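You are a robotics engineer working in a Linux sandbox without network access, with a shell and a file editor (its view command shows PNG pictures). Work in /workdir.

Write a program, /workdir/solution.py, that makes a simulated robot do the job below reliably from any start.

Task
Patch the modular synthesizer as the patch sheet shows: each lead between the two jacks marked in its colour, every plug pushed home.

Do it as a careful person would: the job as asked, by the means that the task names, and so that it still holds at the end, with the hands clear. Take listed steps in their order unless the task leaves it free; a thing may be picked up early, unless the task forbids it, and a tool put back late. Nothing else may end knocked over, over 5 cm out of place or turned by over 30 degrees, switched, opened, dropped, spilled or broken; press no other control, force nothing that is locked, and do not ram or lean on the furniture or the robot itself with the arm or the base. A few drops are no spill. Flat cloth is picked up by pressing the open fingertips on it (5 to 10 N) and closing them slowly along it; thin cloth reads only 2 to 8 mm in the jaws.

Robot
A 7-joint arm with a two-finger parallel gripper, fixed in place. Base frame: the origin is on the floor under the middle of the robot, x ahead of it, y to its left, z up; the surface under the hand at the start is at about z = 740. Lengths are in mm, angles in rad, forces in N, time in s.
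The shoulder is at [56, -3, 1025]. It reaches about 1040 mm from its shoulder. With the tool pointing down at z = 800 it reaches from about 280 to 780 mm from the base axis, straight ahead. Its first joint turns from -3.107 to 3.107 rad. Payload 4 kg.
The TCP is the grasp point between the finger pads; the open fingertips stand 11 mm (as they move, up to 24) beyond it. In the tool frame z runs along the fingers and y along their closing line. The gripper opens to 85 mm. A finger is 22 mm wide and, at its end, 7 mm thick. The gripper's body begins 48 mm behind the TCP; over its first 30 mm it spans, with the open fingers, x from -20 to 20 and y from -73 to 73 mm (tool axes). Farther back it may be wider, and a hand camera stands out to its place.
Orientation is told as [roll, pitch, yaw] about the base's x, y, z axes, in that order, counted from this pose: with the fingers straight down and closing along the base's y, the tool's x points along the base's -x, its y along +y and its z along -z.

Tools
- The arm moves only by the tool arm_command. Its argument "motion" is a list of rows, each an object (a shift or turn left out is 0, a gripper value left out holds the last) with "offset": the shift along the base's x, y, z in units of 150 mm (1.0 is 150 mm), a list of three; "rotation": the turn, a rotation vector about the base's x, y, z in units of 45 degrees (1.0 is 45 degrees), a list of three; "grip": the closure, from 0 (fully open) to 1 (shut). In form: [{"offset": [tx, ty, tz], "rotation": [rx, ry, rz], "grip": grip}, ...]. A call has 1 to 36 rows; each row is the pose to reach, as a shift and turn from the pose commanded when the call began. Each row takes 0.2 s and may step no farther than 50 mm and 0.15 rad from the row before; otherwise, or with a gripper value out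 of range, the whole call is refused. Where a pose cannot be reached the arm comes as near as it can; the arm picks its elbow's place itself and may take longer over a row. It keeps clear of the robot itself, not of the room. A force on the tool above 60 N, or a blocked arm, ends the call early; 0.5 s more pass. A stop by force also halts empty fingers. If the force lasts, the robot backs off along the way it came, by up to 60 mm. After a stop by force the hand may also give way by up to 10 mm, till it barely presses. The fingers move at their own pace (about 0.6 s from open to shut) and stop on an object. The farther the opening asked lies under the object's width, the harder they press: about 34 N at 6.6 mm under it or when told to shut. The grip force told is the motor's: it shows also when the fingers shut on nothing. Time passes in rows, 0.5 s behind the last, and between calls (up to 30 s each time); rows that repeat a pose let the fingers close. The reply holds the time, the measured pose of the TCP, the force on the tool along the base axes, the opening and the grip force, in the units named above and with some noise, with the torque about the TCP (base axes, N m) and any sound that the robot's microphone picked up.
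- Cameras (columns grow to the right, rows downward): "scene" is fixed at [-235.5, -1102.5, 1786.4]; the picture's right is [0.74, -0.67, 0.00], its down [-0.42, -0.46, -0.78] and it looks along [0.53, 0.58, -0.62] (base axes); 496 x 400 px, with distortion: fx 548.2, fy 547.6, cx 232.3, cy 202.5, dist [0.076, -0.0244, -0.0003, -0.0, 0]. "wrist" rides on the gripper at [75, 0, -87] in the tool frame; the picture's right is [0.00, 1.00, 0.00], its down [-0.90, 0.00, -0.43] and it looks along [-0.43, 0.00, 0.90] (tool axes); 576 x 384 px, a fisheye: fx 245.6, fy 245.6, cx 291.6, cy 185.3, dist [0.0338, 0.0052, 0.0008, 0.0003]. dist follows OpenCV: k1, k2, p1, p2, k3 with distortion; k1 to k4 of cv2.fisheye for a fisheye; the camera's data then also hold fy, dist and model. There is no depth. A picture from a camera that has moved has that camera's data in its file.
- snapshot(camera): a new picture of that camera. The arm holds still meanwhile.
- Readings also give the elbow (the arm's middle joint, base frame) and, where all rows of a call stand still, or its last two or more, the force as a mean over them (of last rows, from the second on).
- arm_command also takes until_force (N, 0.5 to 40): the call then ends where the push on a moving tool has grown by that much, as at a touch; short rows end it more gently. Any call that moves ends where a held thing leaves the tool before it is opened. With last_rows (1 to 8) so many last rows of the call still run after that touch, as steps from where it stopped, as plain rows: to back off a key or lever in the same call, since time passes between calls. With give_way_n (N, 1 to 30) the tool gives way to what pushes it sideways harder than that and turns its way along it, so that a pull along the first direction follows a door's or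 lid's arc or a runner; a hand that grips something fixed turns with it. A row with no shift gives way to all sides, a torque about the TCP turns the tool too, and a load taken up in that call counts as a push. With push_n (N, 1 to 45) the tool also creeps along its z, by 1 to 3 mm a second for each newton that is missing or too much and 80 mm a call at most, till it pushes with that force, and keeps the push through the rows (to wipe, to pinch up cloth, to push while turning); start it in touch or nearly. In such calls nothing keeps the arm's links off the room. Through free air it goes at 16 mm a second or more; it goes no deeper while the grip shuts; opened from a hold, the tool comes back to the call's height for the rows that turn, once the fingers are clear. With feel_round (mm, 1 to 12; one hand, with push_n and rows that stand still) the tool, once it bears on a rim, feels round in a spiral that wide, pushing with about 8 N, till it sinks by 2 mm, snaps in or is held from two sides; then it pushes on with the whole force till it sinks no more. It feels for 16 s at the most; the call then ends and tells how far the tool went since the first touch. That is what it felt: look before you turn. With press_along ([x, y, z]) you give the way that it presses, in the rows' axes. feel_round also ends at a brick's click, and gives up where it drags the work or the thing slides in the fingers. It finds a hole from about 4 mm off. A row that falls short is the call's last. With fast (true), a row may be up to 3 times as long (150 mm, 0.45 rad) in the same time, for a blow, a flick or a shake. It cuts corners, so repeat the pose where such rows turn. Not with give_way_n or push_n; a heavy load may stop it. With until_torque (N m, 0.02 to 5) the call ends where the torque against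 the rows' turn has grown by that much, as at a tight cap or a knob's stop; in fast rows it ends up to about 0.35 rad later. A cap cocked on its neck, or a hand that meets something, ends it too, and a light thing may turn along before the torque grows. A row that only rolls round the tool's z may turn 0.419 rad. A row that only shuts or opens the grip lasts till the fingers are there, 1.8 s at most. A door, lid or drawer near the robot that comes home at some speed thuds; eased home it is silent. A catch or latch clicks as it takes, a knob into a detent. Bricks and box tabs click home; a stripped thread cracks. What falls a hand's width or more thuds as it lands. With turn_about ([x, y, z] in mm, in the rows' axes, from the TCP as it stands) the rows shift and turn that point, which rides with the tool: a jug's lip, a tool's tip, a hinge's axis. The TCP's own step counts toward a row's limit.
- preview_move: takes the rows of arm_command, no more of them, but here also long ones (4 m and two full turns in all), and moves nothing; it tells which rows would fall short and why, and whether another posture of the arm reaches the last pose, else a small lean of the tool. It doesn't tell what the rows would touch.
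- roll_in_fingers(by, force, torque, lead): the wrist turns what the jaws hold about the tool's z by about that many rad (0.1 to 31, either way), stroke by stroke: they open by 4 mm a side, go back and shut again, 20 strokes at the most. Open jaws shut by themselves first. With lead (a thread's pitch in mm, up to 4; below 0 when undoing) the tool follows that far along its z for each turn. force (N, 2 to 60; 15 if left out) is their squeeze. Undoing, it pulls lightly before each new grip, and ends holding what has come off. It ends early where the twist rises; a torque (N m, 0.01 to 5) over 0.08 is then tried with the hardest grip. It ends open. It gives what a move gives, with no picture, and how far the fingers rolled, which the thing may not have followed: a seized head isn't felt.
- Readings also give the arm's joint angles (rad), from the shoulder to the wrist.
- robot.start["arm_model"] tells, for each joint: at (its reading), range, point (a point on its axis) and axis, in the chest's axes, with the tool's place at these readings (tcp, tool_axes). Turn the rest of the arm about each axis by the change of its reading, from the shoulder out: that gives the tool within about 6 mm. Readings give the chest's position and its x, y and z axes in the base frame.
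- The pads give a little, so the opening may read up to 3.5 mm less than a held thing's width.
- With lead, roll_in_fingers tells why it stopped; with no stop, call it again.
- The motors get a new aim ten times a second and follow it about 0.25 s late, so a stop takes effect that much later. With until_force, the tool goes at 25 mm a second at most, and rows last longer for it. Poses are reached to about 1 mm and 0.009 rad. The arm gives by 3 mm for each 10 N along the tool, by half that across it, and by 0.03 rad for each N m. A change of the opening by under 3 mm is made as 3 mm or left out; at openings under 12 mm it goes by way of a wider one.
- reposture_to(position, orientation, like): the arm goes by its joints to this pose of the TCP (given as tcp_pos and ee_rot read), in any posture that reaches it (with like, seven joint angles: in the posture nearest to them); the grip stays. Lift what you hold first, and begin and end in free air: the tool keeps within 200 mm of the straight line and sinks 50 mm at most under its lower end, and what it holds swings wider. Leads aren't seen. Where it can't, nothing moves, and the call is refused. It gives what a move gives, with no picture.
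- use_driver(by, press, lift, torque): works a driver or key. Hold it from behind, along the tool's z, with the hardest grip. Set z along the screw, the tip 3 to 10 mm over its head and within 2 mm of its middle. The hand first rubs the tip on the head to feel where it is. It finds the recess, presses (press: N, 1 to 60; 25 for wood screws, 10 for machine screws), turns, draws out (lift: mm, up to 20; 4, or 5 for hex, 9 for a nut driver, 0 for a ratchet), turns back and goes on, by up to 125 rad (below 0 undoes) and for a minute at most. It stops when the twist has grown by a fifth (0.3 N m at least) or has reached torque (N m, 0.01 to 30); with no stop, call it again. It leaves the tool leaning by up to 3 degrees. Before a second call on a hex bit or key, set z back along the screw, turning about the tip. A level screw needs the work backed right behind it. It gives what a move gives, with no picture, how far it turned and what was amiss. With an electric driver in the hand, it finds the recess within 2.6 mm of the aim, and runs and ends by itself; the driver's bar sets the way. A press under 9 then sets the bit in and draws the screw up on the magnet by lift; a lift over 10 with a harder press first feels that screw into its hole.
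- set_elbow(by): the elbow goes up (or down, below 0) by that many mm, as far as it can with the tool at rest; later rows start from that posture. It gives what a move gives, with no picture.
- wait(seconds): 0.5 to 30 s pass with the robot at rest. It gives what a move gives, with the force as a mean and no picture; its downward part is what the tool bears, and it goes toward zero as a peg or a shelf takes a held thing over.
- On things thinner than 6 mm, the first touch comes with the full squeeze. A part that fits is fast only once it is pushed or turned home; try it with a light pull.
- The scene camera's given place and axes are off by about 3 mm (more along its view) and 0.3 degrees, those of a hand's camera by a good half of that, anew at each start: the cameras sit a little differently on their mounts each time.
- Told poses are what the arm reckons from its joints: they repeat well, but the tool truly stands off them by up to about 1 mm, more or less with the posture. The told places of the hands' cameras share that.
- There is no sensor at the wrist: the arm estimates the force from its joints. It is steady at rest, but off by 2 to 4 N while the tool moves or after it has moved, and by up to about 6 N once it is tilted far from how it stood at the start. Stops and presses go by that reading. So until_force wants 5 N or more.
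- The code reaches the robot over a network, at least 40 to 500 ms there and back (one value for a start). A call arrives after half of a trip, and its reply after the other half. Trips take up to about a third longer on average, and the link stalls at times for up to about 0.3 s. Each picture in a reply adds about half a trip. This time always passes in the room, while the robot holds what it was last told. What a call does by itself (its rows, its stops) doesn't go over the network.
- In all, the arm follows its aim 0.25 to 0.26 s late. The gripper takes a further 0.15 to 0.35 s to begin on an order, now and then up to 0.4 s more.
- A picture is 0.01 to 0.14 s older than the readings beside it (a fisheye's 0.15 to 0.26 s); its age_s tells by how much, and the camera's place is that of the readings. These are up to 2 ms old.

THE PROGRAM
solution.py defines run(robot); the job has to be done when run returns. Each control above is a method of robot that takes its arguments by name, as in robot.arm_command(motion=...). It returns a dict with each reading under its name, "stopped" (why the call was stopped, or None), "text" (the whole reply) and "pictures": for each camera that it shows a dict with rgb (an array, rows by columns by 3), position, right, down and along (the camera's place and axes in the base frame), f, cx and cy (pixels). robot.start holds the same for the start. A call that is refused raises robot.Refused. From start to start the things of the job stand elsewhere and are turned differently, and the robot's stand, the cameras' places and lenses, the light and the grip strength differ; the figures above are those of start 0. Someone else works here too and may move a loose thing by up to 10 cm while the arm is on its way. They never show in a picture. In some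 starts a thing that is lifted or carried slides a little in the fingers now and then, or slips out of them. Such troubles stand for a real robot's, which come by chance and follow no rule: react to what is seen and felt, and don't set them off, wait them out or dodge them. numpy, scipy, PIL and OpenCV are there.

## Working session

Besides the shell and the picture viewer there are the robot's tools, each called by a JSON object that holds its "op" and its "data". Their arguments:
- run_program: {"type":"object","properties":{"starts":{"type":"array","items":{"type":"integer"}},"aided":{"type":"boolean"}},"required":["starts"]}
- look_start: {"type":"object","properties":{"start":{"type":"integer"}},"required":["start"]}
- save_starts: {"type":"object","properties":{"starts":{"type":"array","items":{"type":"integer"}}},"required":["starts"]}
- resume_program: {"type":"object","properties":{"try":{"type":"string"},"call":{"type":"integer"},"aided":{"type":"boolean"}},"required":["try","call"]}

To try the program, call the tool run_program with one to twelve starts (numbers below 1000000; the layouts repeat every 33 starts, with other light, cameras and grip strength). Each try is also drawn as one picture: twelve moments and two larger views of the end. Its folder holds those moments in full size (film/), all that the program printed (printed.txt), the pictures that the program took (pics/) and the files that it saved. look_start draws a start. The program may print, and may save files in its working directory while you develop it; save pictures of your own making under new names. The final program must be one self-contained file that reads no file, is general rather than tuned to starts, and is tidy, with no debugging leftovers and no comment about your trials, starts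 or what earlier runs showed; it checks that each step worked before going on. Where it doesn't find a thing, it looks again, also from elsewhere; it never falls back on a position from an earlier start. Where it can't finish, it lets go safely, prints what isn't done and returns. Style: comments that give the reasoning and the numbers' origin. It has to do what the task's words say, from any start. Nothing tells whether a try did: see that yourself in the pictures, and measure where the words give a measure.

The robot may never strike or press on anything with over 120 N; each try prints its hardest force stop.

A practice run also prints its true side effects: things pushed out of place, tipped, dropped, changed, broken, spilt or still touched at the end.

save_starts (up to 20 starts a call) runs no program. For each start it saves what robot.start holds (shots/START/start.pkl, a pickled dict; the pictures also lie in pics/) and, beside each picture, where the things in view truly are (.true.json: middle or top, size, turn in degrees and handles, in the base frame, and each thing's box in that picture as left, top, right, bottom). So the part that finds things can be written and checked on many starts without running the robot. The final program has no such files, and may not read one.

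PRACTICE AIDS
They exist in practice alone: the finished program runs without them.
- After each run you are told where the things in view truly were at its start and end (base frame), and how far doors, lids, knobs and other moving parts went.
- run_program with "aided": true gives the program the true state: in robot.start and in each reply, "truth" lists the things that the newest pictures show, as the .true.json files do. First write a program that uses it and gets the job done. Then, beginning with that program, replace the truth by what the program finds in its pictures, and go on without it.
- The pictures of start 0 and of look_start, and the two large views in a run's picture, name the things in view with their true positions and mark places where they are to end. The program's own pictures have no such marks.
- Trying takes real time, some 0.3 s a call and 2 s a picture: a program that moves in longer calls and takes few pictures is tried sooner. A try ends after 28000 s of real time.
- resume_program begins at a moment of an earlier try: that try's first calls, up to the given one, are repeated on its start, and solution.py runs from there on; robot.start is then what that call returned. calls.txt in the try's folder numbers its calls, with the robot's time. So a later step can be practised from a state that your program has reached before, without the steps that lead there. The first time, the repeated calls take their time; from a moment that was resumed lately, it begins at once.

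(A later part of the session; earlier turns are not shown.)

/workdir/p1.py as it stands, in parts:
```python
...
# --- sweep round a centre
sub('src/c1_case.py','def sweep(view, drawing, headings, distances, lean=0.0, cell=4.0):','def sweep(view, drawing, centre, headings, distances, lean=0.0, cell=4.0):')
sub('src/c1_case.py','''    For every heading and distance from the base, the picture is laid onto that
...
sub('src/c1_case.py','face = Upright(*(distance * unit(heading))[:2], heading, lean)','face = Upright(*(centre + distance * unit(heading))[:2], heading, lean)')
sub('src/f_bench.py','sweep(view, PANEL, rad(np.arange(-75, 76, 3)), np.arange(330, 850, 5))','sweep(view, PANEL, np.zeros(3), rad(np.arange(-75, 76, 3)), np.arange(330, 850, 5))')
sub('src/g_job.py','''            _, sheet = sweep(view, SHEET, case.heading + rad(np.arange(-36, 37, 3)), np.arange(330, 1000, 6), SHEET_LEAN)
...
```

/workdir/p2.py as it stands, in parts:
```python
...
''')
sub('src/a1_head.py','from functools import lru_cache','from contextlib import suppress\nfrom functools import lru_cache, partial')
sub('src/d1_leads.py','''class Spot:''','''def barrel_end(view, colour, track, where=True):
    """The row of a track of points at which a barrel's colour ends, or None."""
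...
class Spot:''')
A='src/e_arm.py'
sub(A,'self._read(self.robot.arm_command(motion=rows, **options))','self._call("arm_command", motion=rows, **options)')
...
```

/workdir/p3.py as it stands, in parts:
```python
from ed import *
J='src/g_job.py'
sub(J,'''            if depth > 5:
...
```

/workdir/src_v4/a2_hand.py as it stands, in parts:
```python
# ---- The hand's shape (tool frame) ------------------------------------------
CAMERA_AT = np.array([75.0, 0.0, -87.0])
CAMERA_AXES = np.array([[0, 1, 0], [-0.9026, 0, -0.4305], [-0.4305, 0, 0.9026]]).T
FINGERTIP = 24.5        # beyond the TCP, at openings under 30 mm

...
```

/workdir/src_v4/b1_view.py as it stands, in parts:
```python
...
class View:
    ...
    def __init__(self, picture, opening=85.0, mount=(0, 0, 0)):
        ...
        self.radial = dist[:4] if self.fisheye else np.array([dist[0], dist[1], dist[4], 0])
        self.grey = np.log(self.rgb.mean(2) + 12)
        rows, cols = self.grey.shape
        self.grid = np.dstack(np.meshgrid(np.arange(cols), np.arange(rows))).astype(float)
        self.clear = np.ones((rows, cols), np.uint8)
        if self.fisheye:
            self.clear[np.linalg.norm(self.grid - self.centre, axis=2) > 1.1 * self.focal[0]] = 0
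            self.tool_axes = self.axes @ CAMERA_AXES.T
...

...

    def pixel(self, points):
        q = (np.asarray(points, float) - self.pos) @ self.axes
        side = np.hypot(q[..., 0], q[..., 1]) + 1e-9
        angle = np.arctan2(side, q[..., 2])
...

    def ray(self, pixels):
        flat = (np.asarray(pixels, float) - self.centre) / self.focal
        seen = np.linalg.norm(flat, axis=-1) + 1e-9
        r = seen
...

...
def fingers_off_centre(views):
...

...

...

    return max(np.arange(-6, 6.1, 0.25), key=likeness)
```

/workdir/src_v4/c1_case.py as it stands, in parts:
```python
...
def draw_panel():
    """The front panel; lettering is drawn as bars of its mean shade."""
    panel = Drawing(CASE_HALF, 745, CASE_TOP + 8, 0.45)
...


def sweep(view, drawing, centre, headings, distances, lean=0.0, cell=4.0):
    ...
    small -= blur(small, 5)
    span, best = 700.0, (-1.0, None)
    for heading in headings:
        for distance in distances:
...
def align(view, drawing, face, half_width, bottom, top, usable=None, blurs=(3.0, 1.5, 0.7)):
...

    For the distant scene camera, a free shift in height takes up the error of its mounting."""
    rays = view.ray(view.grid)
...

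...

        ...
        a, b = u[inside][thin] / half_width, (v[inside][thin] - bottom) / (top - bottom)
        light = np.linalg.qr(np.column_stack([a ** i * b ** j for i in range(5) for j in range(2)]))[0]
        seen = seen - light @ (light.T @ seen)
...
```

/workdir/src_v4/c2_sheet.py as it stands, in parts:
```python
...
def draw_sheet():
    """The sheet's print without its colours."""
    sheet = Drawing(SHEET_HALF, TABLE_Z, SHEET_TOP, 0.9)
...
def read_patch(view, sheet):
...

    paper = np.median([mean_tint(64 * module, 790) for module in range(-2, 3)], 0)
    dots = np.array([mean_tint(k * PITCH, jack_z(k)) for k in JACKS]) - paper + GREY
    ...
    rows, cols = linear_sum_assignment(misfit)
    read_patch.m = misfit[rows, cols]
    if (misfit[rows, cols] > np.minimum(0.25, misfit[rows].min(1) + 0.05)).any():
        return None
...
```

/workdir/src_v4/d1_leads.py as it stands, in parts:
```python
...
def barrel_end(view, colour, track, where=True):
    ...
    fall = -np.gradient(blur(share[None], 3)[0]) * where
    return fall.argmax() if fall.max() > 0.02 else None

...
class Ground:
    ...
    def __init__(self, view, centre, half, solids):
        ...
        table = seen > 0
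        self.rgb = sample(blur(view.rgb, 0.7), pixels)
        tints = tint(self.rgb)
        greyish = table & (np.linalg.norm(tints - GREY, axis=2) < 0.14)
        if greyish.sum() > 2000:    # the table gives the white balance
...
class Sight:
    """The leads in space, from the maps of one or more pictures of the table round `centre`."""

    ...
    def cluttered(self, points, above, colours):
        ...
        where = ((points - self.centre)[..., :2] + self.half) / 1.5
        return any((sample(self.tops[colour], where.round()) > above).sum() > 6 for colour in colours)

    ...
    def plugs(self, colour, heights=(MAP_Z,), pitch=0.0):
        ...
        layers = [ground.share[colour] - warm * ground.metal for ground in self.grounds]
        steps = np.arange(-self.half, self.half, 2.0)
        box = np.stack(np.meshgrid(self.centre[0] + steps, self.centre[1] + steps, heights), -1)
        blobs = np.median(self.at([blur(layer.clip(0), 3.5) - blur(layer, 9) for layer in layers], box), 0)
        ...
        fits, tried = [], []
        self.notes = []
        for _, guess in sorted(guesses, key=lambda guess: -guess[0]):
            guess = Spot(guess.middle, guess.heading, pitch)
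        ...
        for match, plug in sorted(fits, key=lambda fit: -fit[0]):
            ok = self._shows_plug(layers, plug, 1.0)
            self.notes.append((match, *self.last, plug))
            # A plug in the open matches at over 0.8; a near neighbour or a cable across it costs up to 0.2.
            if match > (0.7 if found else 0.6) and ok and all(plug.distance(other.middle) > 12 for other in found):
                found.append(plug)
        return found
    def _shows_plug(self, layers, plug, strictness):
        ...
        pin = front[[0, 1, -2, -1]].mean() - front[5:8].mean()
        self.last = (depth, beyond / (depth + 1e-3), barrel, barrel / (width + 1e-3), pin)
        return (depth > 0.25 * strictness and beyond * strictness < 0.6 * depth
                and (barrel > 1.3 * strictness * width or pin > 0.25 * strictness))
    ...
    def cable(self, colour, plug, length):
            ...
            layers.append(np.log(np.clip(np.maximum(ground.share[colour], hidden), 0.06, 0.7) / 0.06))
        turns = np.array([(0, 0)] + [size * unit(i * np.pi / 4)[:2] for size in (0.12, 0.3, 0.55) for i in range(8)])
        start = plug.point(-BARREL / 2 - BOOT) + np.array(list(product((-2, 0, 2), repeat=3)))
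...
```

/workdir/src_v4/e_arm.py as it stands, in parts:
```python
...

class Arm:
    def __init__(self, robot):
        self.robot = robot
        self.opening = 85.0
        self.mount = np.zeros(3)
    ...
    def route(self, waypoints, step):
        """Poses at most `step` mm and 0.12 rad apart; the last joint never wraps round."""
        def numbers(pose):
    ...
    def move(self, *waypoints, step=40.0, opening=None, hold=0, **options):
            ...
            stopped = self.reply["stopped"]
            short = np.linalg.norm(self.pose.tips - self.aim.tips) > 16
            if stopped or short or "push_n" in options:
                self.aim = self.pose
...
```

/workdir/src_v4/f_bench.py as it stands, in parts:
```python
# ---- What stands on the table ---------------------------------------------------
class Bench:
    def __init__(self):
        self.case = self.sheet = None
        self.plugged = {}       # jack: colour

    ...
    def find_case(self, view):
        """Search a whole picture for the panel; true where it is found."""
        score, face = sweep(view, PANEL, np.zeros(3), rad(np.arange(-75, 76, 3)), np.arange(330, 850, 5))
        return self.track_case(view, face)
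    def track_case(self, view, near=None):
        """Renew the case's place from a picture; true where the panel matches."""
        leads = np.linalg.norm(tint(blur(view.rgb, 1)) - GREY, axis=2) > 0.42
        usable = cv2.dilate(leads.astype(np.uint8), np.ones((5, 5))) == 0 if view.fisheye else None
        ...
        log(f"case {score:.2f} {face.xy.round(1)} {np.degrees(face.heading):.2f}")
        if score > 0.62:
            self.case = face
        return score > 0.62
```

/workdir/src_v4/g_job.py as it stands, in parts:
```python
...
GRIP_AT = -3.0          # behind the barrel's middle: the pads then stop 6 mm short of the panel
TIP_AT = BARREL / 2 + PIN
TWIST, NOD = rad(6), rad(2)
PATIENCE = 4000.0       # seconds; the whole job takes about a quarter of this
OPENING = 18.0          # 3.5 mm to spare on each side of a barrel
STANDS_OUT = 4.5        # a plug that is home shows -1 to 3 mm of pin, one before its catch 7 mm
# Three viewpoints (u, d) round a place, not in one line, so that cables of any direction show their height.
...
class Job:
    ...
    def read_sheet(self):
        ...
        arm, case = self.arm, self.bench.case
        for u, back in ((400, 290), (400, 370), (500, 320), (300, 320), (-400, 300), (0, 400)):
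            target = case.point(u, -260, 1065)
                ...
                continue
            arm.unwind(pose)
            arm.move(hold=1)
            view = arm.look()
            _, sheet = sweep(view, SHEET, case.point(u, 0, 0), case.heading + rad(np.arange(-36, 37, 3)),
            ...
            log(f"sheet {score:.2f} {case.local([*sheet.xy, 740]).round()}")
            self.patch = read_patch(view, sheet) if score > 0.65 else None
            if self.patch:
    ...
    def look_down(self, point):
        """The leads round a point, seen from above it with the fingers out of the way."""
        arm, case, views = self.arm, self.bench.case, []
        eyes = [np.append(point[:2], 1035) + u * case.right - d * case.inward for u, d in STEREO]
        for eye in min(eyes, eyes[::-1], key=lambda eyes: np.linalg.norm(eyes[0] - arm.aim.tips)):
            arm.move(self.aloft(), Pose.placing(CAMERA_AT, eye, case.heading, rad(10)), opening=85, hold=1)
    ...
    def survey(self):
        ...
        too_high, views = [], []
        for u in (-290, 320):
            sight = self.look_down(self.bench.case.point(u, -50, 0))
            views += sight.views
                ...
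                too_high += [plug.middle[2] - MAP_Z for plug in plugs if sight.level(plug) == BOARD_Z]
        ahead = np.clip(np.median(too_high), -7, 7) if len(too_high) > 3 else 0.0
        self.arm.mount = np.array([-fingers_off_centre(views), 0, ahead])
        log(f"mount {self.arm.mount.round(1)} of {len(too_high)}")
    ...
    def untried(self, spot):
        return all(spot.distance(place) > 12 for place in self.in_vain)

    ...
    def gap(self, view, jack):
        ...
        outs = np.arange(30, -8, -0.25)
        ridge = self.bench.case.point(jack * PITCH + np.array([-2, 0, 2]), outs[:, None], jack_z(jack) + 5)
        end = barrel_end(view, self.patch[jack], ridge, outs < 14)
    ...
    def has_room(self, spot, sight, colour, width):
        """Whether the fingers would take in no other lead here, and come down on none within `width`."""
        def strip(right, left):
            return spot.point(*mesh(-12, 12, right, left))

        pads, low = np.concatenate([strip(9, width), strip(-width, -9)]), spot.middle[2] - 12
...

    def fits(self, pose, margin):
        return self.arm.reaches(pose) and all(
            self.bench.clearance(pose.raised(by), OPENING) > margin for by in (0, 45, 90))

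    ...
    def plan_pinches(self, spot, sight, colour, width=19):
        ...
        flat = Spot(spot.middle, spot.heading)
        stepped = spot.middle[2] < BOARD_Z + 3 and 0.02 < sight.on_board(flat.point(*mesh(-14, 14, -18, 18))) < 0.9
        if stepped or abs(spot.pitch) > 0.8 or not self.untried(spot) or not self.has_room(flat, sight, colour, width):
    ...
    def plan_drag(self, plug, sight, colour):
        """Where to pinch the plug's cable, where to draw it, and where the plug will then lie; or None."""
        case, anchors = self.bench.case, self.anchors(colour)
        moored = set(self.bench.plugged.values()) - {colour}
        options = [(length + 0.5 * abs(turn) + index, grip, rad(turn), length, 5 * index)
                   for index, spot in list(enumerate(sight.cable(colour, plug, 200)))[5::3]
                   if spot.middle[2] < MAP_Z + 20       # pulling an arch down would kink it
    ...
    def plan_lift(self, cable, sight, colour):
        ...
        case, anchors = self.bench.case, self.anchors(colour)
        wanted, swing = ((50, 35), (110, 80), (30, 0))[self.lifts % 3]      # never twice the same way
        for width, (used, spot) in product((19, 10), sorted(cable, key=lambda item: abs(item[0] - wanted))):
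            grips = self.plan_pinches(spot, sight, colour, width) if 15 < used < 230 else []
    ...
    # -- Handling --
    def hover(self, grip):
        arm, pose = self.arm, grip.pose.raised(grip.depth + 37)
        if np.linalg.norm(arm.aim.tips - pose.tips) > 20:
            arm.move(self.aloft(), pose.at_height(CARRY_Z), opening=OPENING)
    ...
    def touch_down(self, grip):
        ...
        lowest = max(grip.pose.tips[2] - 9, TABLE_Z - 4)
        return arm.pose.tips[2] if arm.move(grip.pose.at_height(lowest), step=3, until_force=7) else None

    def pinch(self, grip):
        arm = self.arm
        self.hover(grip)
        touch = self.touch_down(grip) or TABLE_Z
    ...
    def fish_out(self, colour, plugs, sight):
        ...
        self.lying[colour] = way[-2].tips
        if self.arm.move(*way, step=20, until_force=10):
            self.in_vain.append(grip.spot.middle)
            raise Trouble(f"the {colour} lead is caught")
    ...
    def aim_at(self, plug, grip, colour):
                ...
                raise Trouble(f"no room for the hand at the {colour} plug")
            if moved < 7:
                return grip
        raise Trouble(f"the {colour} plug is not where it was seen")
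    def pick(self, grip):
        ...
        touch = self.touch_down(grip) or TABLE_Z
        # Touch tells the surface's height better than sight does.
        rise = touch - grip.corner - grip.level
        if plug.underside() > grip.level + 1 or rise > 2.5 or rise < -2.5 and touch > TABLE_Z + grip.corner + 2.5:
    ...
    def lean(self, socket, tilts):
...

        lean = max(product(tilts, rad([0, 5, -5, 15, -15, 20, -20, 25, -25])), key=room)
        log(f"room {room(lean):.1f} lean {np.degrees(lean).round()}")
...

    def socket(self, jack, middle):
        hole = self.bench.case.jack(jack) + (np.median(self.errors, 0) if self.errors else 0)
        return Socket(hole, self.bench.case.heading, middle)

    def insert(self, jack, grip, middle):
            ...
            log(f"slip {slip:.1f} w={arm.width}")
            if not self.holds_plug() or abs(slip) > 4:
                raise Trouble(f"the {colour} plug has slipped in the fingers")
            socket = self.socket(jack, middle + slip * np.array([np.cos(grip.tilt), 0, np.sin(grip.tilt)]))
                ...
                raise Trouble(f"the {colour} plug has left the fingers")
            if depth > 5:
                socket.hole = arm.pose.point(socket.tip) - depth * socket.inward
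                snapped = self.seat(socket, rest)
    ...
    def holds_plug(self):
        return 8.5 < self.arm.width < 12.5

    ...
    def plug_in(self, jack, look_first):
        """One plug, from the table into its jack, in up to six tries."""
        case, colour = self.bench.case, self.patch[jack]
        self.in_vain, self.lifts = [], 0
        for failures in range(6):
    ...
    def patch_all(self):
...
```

```bash
cd /workdir && cat mk.sh names.py && python3 - <<'E'
from ed import *
# separate development-only lines so that the build can strip them
sub('src/d1_leads.py','''        self.rgb = sample(blur(view.rgb, 0.7), pixels)
        tints = tint(self.rgb)
''','''        tints = tint(sample(blur(view.rgb, 0.7), pixels))
        self.rgb = sample(blur(view.rgb, 0.7), pixels)  # DEV
''')
sub('src/d1_leads.py','        self.notes = []\n','        self.notes = []  # DEV\n')
sub('src/d1_leads.py','''            ok = self._shows_plug(layers, plug, 1.0)
            self.notes.append((match, *self.last, plug))
            # A plug in the open matches at over 0.8; a near neighbour or a cable across it costs up to 0.2.
            if match > (0.7 if found else 0.6) and ok and all(plug.distance(other.middle) > 12 for other in found):
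''','''            self._shows_plug(layers, plug, 1.0)  # DEV
            self.notes.append((match, *self.last, plug))  # DEV
            # A plug in the open matches at over 0.8; a near neighbour or a cable across it costs up to 0.2.
            apart = all(plug.distance(other.middle) > 2 * PLUG_R + 1 for other in found)
            if match > (0.7 if found else 0.6) and apart and self._shows_plug(layers, plug, 1.0):
''')
sub('src/d1_leads.py','barrel / (width + 1e-3), pin)\n','barrel / (width + 1e-3), pin)  # DEV\n')
sub('src/c2_sheet.py','    read_patch.m = misfit[rows, cols]\n','')
E
cat > final.sh <<'E'
#!/bin/bash
# the delivered file: all of src without the development lines
cat $(ls src/*.py | grep -v a0_log) | grep -vE '^\s*log\(|# DEV$' | python3 -c "import sys; open('solution.py','w').write(sys.stdin.read().rstrip()+'\n')"
python3 -m py_compile solution.py && wc -l solution.py
E
chmod +x final.sh; ./final.sh; python3 names.py; grep -n "log\b" solution.py | grep -v np.log; python3 -m pyflakes solution.py 2>&1 | head; cat lib.py
```

```text
#!/bin/bash
cd /workdir; cat src/*.py $1 > solution.py
import ast,builtins,symtable,re
src=open('/workdir/solution.py').read()
top=symtable.symtable(src,'s','exec'); G={s.get_name() for s in top.get_symbols() if s.is_assigned() or s.is_imported() or s.is_namespace()}
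def walk(t):
    for s in t.get_symbols():
        if s.is_global() and s.is_referenced() and s.get_name() not in G and not hasattr(builtins,s.get_name()): print('undefined',s.get_name(),t.get_name())
    for c in t.get_children(): walk(c)
walk(top)
T=ast.parse(src)
defs={n.name for n in ast.walk(T) if isinstance(n,ast.FunctionDef)}|{n.attr for n in ast.walk(T) if isinstance(n,ast.Attribute) and isinstance(n.ctx,ast.Store)}
for n in ast.walk(T):
    if isinstance(n,ast.Attribute) and isinstance(n.value,ast.Name) and n.value.id in('self','arm','job','bench','socket','grip','case') and n.attr not in defs: print('attr?',n.attr,n.lineno)
for g in sorted(G|{n.name for n in ast.walk(T) if isinstance(n,ast.FunctionDef)}):
    if len(re.findall(r'\b'+g+r'\b',src))<2: print('unused',g)
print('long',[i+1 for i,l in enumerate(src.splitlines()) if len(l)>120 and 'log(' not in l])
1561 solution.py
unused run
long []
177:# Tints are (log R/G, log B/G), measured on the things themselves in the shade.
python3.13: No module named pyflakes
import glob,pickle,json,time,os
exec(''.join(open(f).read() for f in sorted(glob.glob('/workdir/src/*.py'))))
def loadpic(png):
    p=json.load(open(png[:-4]+'.json')); p['rgb']=cv2.imread(png)[...,::-1].copy(); return p
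def save(f,im): cv2.imwrite(f,np.ascontiguousarray(np.clip(im,0,255).astype(np.uint8)[...,::-1]) if im.ndim==3 else np.clip(im,0,255).astype(np.uint8))
from mont import mont
np.set_printoptions(suppress=True,precision=2,linewidth=200)
```

```bash
cd /workdir && python3 - <<'E'
from ed import *
s=open('src/a1_head.py').read()
open('src/a1_head.py','w').write('''"""Patch the modular synthesizer as its patch sheet shows.

The panel is found by matching a drawing of it, and the sheet's coloured dots tell
which lead belongs in which jacks. Each plug is then found from three viewpoints,
gripped across its barrel from above, felt into its jack and twisted home. Where a
plug lies so that the fingers cannot take it, its cable is drawn into the open first.
At the end every jack is looked at, and whatever is not home is done again.

Lengths are in mm, forces in N and angles in rad. Places on the table are told from
the panel: u runs along it to the right, d out of it.
"""
'''+s)

f='src/a2_hand.py'
sub(f,"CAMERA_AT = np.array([75.0, 0.0, -87.0])\n","CAMERA_AT = np.array([75.0, 0.0, -87.0])    # place and axes as the robot's description gives them\n")
sub(f,"FINGERTIP = 24.5        # beyond the TCP, at openings under 30 mm","FINGERTIP = 24.5        # beyond the TCP at openings under 30 mm, measured by touching the table")

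f='src/b1_view.py'
sub(f,"        self.grey = np.log(self.rgb.mean(2) + 12)\n","        self.grey = np.log(self.rgb.mean(2) + 12)       # a logarithm ignores the light's strength; 12 damps grain\n")
sub(f,"        if self.fisheye:\n            self.clear[","        if self.fisheye:        # leave out the dark rim of its image circle, and the fingers\n            self.clear[")
sub(f,"    def pixel(self, points):\n","    def pixel(self, points):\n        \"\"\"Where points of the room show in the picture.\"\"\"\n")
sub(f,"    def ray(self, pixels):\n","    def ray(self, pixels):\n        \"\"\"The lines of sight of pixels; the lens model is inverted by iteration.\"\"\"\n")
sub(f,"    return max(np.arange(-6, 6.1, 0.25), key=likeness)","    return max(np.arange(-6, 6.1, 0.25), key=likeness)      # three times the mount's stated error")

f='src/b2_colour.py'
sub(f,"# Tints are (log R/G","# ---- Colours ------------------------------------------------------------------\n# Tints are (log R/G")

f='src/c1_case.py'
sub(f,'"""The front panel; lettering is drawn as bars of its mean shade."""','"""The front panel, traced from a rectified picture; lettering is drawn as bars of its mean shade."""')
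sub(f,"    span, best = 700.0, (-1.0, None)\n","    span, best = 700.0, (-1.0, None)        # to either side, about as far as the arm can work\n")
sub(f,"        light = np.linalg.qr(","        # Uneven light is taken out as a smooth polynomial over the face.\n        light = np.linalg.qr(")
sub(f,"    For the distant scene camera, a free shift in height takes up the error of its mounting.\"\"\"","    It goes from coarse blurs to fine ones, so that it converges from some centimetres off. For the\n    distant scene camera, a free shift in height takes up the error of its mounting.\"\"\"")

f='src/c2_sheet.py'
sub(f,'"""The sheet\'s print without its colours."""','"""The sheet\'s print without its colours, traced from a rectified picture."""')
sub(f,"    paper = np.median(","    # The paper gives the white balance, and each lead has just two ends.\n    paper = np.median(")
sub(f,"    if (misfit[rows, cols] > np.minimum","    # Neighbouring tints are 0.5 apart: a dot must be within half of that, and fit no other colour better.\n    if (misfit[rows, cols] > np.minimum")

f='src/d1_leads.py'
sub(f,"    return fall.argmax() if fall.max() > 0.02 else None","    return fall.argmax() if fall.max() > 0.02 else None     # per quarter millimetre: an edge, not shading")
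sub(f,'''        """The leads in space, from the maps''','''        """The leads in space, from the maps''') if False else None
sub(f,"        steps = np.arange(-self.half, self.half, 2.0)\n","        # Candidates are blobs as wide as a barrel, at the height where the pictures agree best.\n        steps = np.arange(-self.half, self.half, 2.0)\n")
sub(f,"        return (depth > 0.25 * strictness","        # The bounds lie midway between plug and cable: beyond a plug 0.1 of its colour is left and beyond\n        # a bend 0.9; a barrel shows twice as wide as its cable; a pin on wood stands out by 0.5.\n        return (depth > 0.25 * strictness")
sub(f,"        turns = np.array([(0, 0)]","        # A step of 5 mm may turn by 0.55 at most, a bend of 9 mm radius; turning and sinking in cost.\n        turns = np.array([(0, 0)]")
sub(f,"        return any((sample(self.tops[colour], where.round()) > above).sum() > 6 for colour in colours)","        # Six square millimetres are a cable's width for a short way; fewer are noise.\n        return any((sample(self.tops[colour], where.round()) > above).sum() > 6 for colour in colours)")

f='src/e_arm.py'
sub(f,"class Arm:\n    def __init__","class Arm:\n    \"\"\"Moves by absolute poses. `aim` is the commanded pose, from which the robot counts its rows.\"\"\"\n\n    def __init__")
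sub(f,'''"""Poses at most `step` mm and 0.12 rad apart; the last joint never wraps round."""''','''"""Poses at most `step` mm and 0.12 rad apart, within a row's 50 mm and 0.15 rad.

        The last joint never wraps round."""''')
sub(f,"            short = np.linalg.norm(self.pose.tips - self.aim.tips) > 16\n","            short = np.linalg.norm(self.pose.tips - self.aim.tips) > 16     # more than the arm gives under 40 N\n")

f='src/f_bench.py'
sub(f,"class Bench:\n    def __init__","class Bench:\n    \"\"\"The case with its knobs and plugs, and the sheet: what the hand has to keep clear of.\"\"\"\n\n    def __init__")
sub(f,"# ---- What stands on the table ---------------------------------------------------\n","# ---- What stands on the table ---------------------------------------------------\nMATCHES = 0.62      # correlation; a drawing gives about 0.9 on its own face and under 0.5 elsewhere\n\n\n")
sub(f,"        if score > 0.62:\n            self.case = face\n        return score > 0.62","        if score > MATCHES:\n            self.case = face\n        return score > MATCHES")
sub(f,"        leads = np.linalg.norm(","        # Coloured pixels are leads in front of the panel, and are left out.\n        leads = np.linalg.norm(")
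sub(f,"        score, face = sweep(view, PANEL, np.zeros(3),","        # The panel faces the robot, somewhere in the half circle that the arm reaches.\n        _, face = sweep(view, PANEL, np.zeros(3),")
E
grep -h "^case\|^sheet" runs/023*/log.txt runs/022*/log.txt runs/021*/log.txt | awk '{print $1, $2}' | sort | uniq -c | awk '{printf "%s %s:%s  ", $2,$3,$1}'; python3 - <<'E'
from lib import *
import itertools
print(sorted((round(float(np.linalg.norm(np.subtract(TINTS[a],TINTS[b]))),2),a,b) for a,b in itertools.combinations(TINTS,2))[:4])
E
```

```text
case 0.28:1  case 0.86:1  case 0.87:3  case 0.88:10  case 0.89:41  case 0.90:107  case 0.91:118  case 0.92:110  case 0.93:49  case 0.95:1  sheet 0.84:1  sheet 0.85:2  sheet 0.86:1  sheet 0.87:1  sheet 0.89:4  sheet 0.90:3  sheet 0.91:1  sheet 0.92:1  [(0.46, 'pink', 'purple'), (0.5, 'red', 'pink'), (0.52, 'yellow', 'orange'), (0.58, 'red', 'orange')]
```

```bash
cd /workdir && grep -n -A3 "^case 0.28" runs/02[123]*/log.txt | cut -c1-200; grep -c "" runs/023_start185/log.txt; grep -h -A0 "held thing\|left the tool" runs/02[123]*/log.txt | wc -l
```

```text
runs/022_start110/log.txt:2:case 0.28 [ 728.3 -292.9] 0.15
runs/022_start110/log.txt-3-case 0.92 [498.5 125.7] -9.90
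runs/022_start110/log.txt-4-   t=12.9 p=[377.0, -324.3, 1080.2] f=[-0.9, 1.0, -0.2] w=85.2 j=[-1.8, 0.2, -0.6, 1.9, -0.9, 1.0, 1.8]  
runs/022_start110/log.txt-5-   t=13.9 p=[377.3, -324.0, 1080.3] f=[-0.8, 1.2, -0.2] w=85.2 j=[-1.8, 0.2, -0.6, 1.9, -0.9, 1.0, 1.8]  mean force: [-0.73, 1.11, -0.25]
676
22
```

```bash
cd /workdir && python3 - <<'E'
from ed import *
sub('src/c2_sheet.py',"Neighbouring tints are 0.5 apart","Neighbouring tints are about 0.5 apart")
sub('src/f_bench.py',"# correlation; a drawing gives about 0.9 on its own face and under 0.5 elsewhere","# correlation, midway between a drawing's on its own face (0.9) and on other things (0.3)")
f='src/g_job.py'
sub(f,"TIP_AT = BARREL / 2 + PIN\nTWIST, NOD = rad(6), rad(2)\n","TIP_AT = BARREL / 2 + PIN\nTWIST, NOD = rad(6), rad(2)     # the wiggle that seats a plug: about as much as fits between its neighbours\n")
sub(f,"PATIENCE = 4000.0       # seconds; the whole job takes about a quarter of this\n","PATIENCE = 4000.0       # seconds; the whole job takes about a quarter of this\nTOUCH = 7.0             # the least force that is surely a touch: the estimate is off by 4 N in motion\n")
s=open(f).read(); print(s.count('until_force=7')); open(f,'w').write(s.replace('until_force=7','until_force=TOUCH'))
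sub(f,"        for u, back in ((400, 290),","        # Tilted by 50 degrees, the camera looks about square at the leaning card, and from\n        # 300 mm it takes in all of it. It usually stands behind the right-hand board.\n        for u, back in ((400, 290),")
sub(f,'''            arm.unwind(pose)
            arm.move(hold=1)
''','''            with suppress(Trouble):     # the view from where the arm stopped may still do
                arm.unwind(pose)
            arm.move(hold=1)            # lets the picture, a quarter second old, catch up
''')
sub(f,"read_patch(view, sheet) if score > 0.65 else None","read_patch(view, sheet) if score > MATCHES else None")
sub(f,'''        """The leads round a point, seen from above it with the fingers out of the way."""
''','''        """The leads round a point, seen from above it with the fingers out of the way.

        From 280 mm a pixel covers about a millimetre, and the fingertips stay above the case."""
''')
sub(f,"        for u in (-290, 320):\n","        for u in (-290, 320):       # the middles of the boards beside the case\n")
sub(f,"        ahead = np.clip(np.median(too_high), -7, 7) if len(too_high) > 3 else 0.0\n","        ahead = np.clip(np.median(too_high), -7, 7) if len(too_high) > 3 else 0.0   # a median wants a few\n")
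sub(f,"        return all(spot.distance(place) > 12 for place in self.in_vain)","        return all(spot.distance(place) > 12 for place in self.in_vain)     # half a finger's width")
sub(f,"        ridge = self.bench.case.point(","        # Follow the barrel's top toward the panel; its outer half must have the lead's colour.\n        ridge = self.bench.case.point(")
sub(f,'''        """Whether the fingers would take in no other lead here, and come down on none within `width`."""
''','''        """Whether the fingers would take in no other lead here, and come down on none within `width`.

        The open pads are 22 mm long and stand from 9 to 19 mm to each side."""
''')
sub(f,"    def fits(self, pose, margin):\n","    def fits(self, pose, margin):\n        \"\"\"Whether the hand reaches the pose, and keeps `margin` from all that is tall on its way down.\"\"\"\n")
sub(f,"        stepped = spot.middle[2]","        # Astride a board's edge, the upper finger would stop the lower one above the cable.\n        stepped = spot.middle[2]")
sub(f,'''        """Where to pinch the plug's cable, where to draw it, and where the plug will then lie; or None."""
''','''        """Where to pinch the plug's cable, where to draw it, and where the plug will then lie; or None.

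        The shortest and straightest pull wins that brings the plug to where it can be gripped,
        stays on the table, leaves 30 mm of slack to a plugged end, and crosses no plugged lead."""
''')
sub(f,'''        wanted, swing = ((50, 35), (110, 80), (30, 0))[self.lifts % 3]      # never twice the same way
''','''        # How far from the plug to pinch, and by how much to turn it: never twice running the same way.
        wanted, swing = ((50, 35), (110, 80), (30, 0))[self.lifts % 3]
''')
sub(f,"    def hover(self, grip):\n","    def hover(self, grip):\n        \"\"\"From 37 mm above a plug, the camera sees all of it ahead of the fingertips.\"\"\"\n")
sub(f,"    def pinch(self, grip):\n","    def pinch(self, grip):\n        \"\"\"Take a cable; one reads 2 to 4 mm in the jaws.\"\"\"\n")
sub(f,"        if self.arm.move(*way, step=20, until_force=10):\n","        if self.arm.move(*way, step=20, until_force=10):    # less than would slide the case\n")
sub(f,"            if moved < 7:\n","            if moved < 7:       # farther off, the view was too slanted to trust\n")
sub(f,"        # Touch tells the surface's height better than sight does.\n","        # Touch tells the surface's height better than sight does, unless the plug lies\n        # on something, or a finger met something else than the surface under it.\n")
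sub(f,"        lean = max(product(","        # The first lean with 3 mm to spare wins; those that fit between plugs come later in the list.\n        lean = max(product(")
sub(f,"    def socket(self, jack, middle):\n","    def socket(self, jack, middle):\n        \"\"\"The holes felt so far correct what sight tells of the next.\"\"\"\n")
sub(f,"            if not self.holds_plug() or abs(slip) > 4:\n","            if not self.holds_plug() or abs(slip) > 4:      # beyond 4 mm, the pads would near the panel or the boot\n")
sub(f,"            if depth > 5:\n","            if depth > 5:       # deeper than the pin could get beside the jack's nut\n")
sub(f,"        return 8.5 < self.arm.width < 12.5","        return 8.5 < self.arm.width < 12.5      # an 11 mm barrel, in pads that give")
sub(f,'''        """One plug, from the table into its jack, in up to six tries."""
''','''        """One plug, from the table into its jack, in up to six tries.

        After two and after four failures the lead is laid anew, so that no try repeats for ever."""
''')
sub(f,"        for again in range(4):\n","        for again in range(4):      # only the last pass may hem a jack in\n")
E
./final.sh; python3 names.py; sed -n 1,60p solution.py
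```

```text
3
1617 solution.py
unused run
long []
"""Patch the modular synthesizer as its patch sheet shows.

The panel is found by matching a drawing of it, and the sheet's coloured dots tell
which lead belongs in which jacks. Each plug is then found from three viewpoints,
gripped across its barrel from above, felt into its jack and twisted home. Where a
plug lies so that the fingers cannot take it, its cable is drawn into the open first.
At the end every jack is looked at, and whatever is not home is done again.

Lengths are in mm, forces in N and angles in rad. Places on the table are told from
the panel: u runs along it to the right, d out of it.
"""
from contextlib import suppress
from functools import cached_property, lru_cache, partial
from itertools import combinations, permutations, product

import numpy as np
import cv2
from scipy.optimize import least_squares, linear_sum_assignment
from scipy.spatial.transform import Rotation

UP = np.array([0.0, 0.0, 1.0])
rad = np.radians

# ---- Dimensions (mm), measured in rectified hand-camera pictures ----------
TABLE_Z, BOARD_Z = 740.0, 748.0
PIN, BARREL, BOOT = 14.0, 28.0, 8.0     # a plug's three parts, from its tip
PLUG_R = 5.5
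LEAD = 395.0                            # cable between the two plugs
# Five 64 mm modules; the 15 jacks zigzag between two rows. Jack k (-7..7) is
# k pitches right of the panel's middle, odd ones in the upper row.
JACKS = range(-7, 8)
PITCH = 64.0 / 3
LOW_Z, HIGH_Z, KNOB_Z, CASE_TOP = 810.5, 844.5, 778.0, 885.2
OUTPUT_JACKS = (-7, -6, -5, -2, 0, 1, 4, 7)     # these sit on black labels
CASE_HALF, CASE_DEPTH = 171.0, 130.0


def unit(heading):
    return np.array([np.cos(heading), np.sin(heading), 0.0])


def wrap(angle):
    return (angle + np.pi) % (2 * np.pi) - np.pi


def jack_z(k):
    return HIGH_Z if k % 2 else LOW_Z


def blur(image, sigma, sigma_y=0):
    return cv2.GaussianBlur(image, (0, 0), sigma, sigmaY=sigma_y)


def sample(image, xy, border=cv2.BORDER_CONSTANT):
    """Bilinear look-up at an array of points whose last axis is (x, y)."""
    xy = np.asarray(xy, np.float32)
    flat = xy.reshape(-1, 2)
    count = len(flat)
    grid = np.resize(flat, (-(-count // 1024), 1024, 2))   # remap limits its sides
    values = cv2.remap(image, grid, None, cv2.INTER_LINEAR, borderMode=border)
```

```bash
cd /workdir && python3 - <<'E'
from ed import *
sub('src/g_job.py',"It usually stands behind the right-hand board.","The places right of the case come first.")
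E
./mk.sh; python3 names.py
```

```text
unused LOG
unused run
long [7, 8]
```

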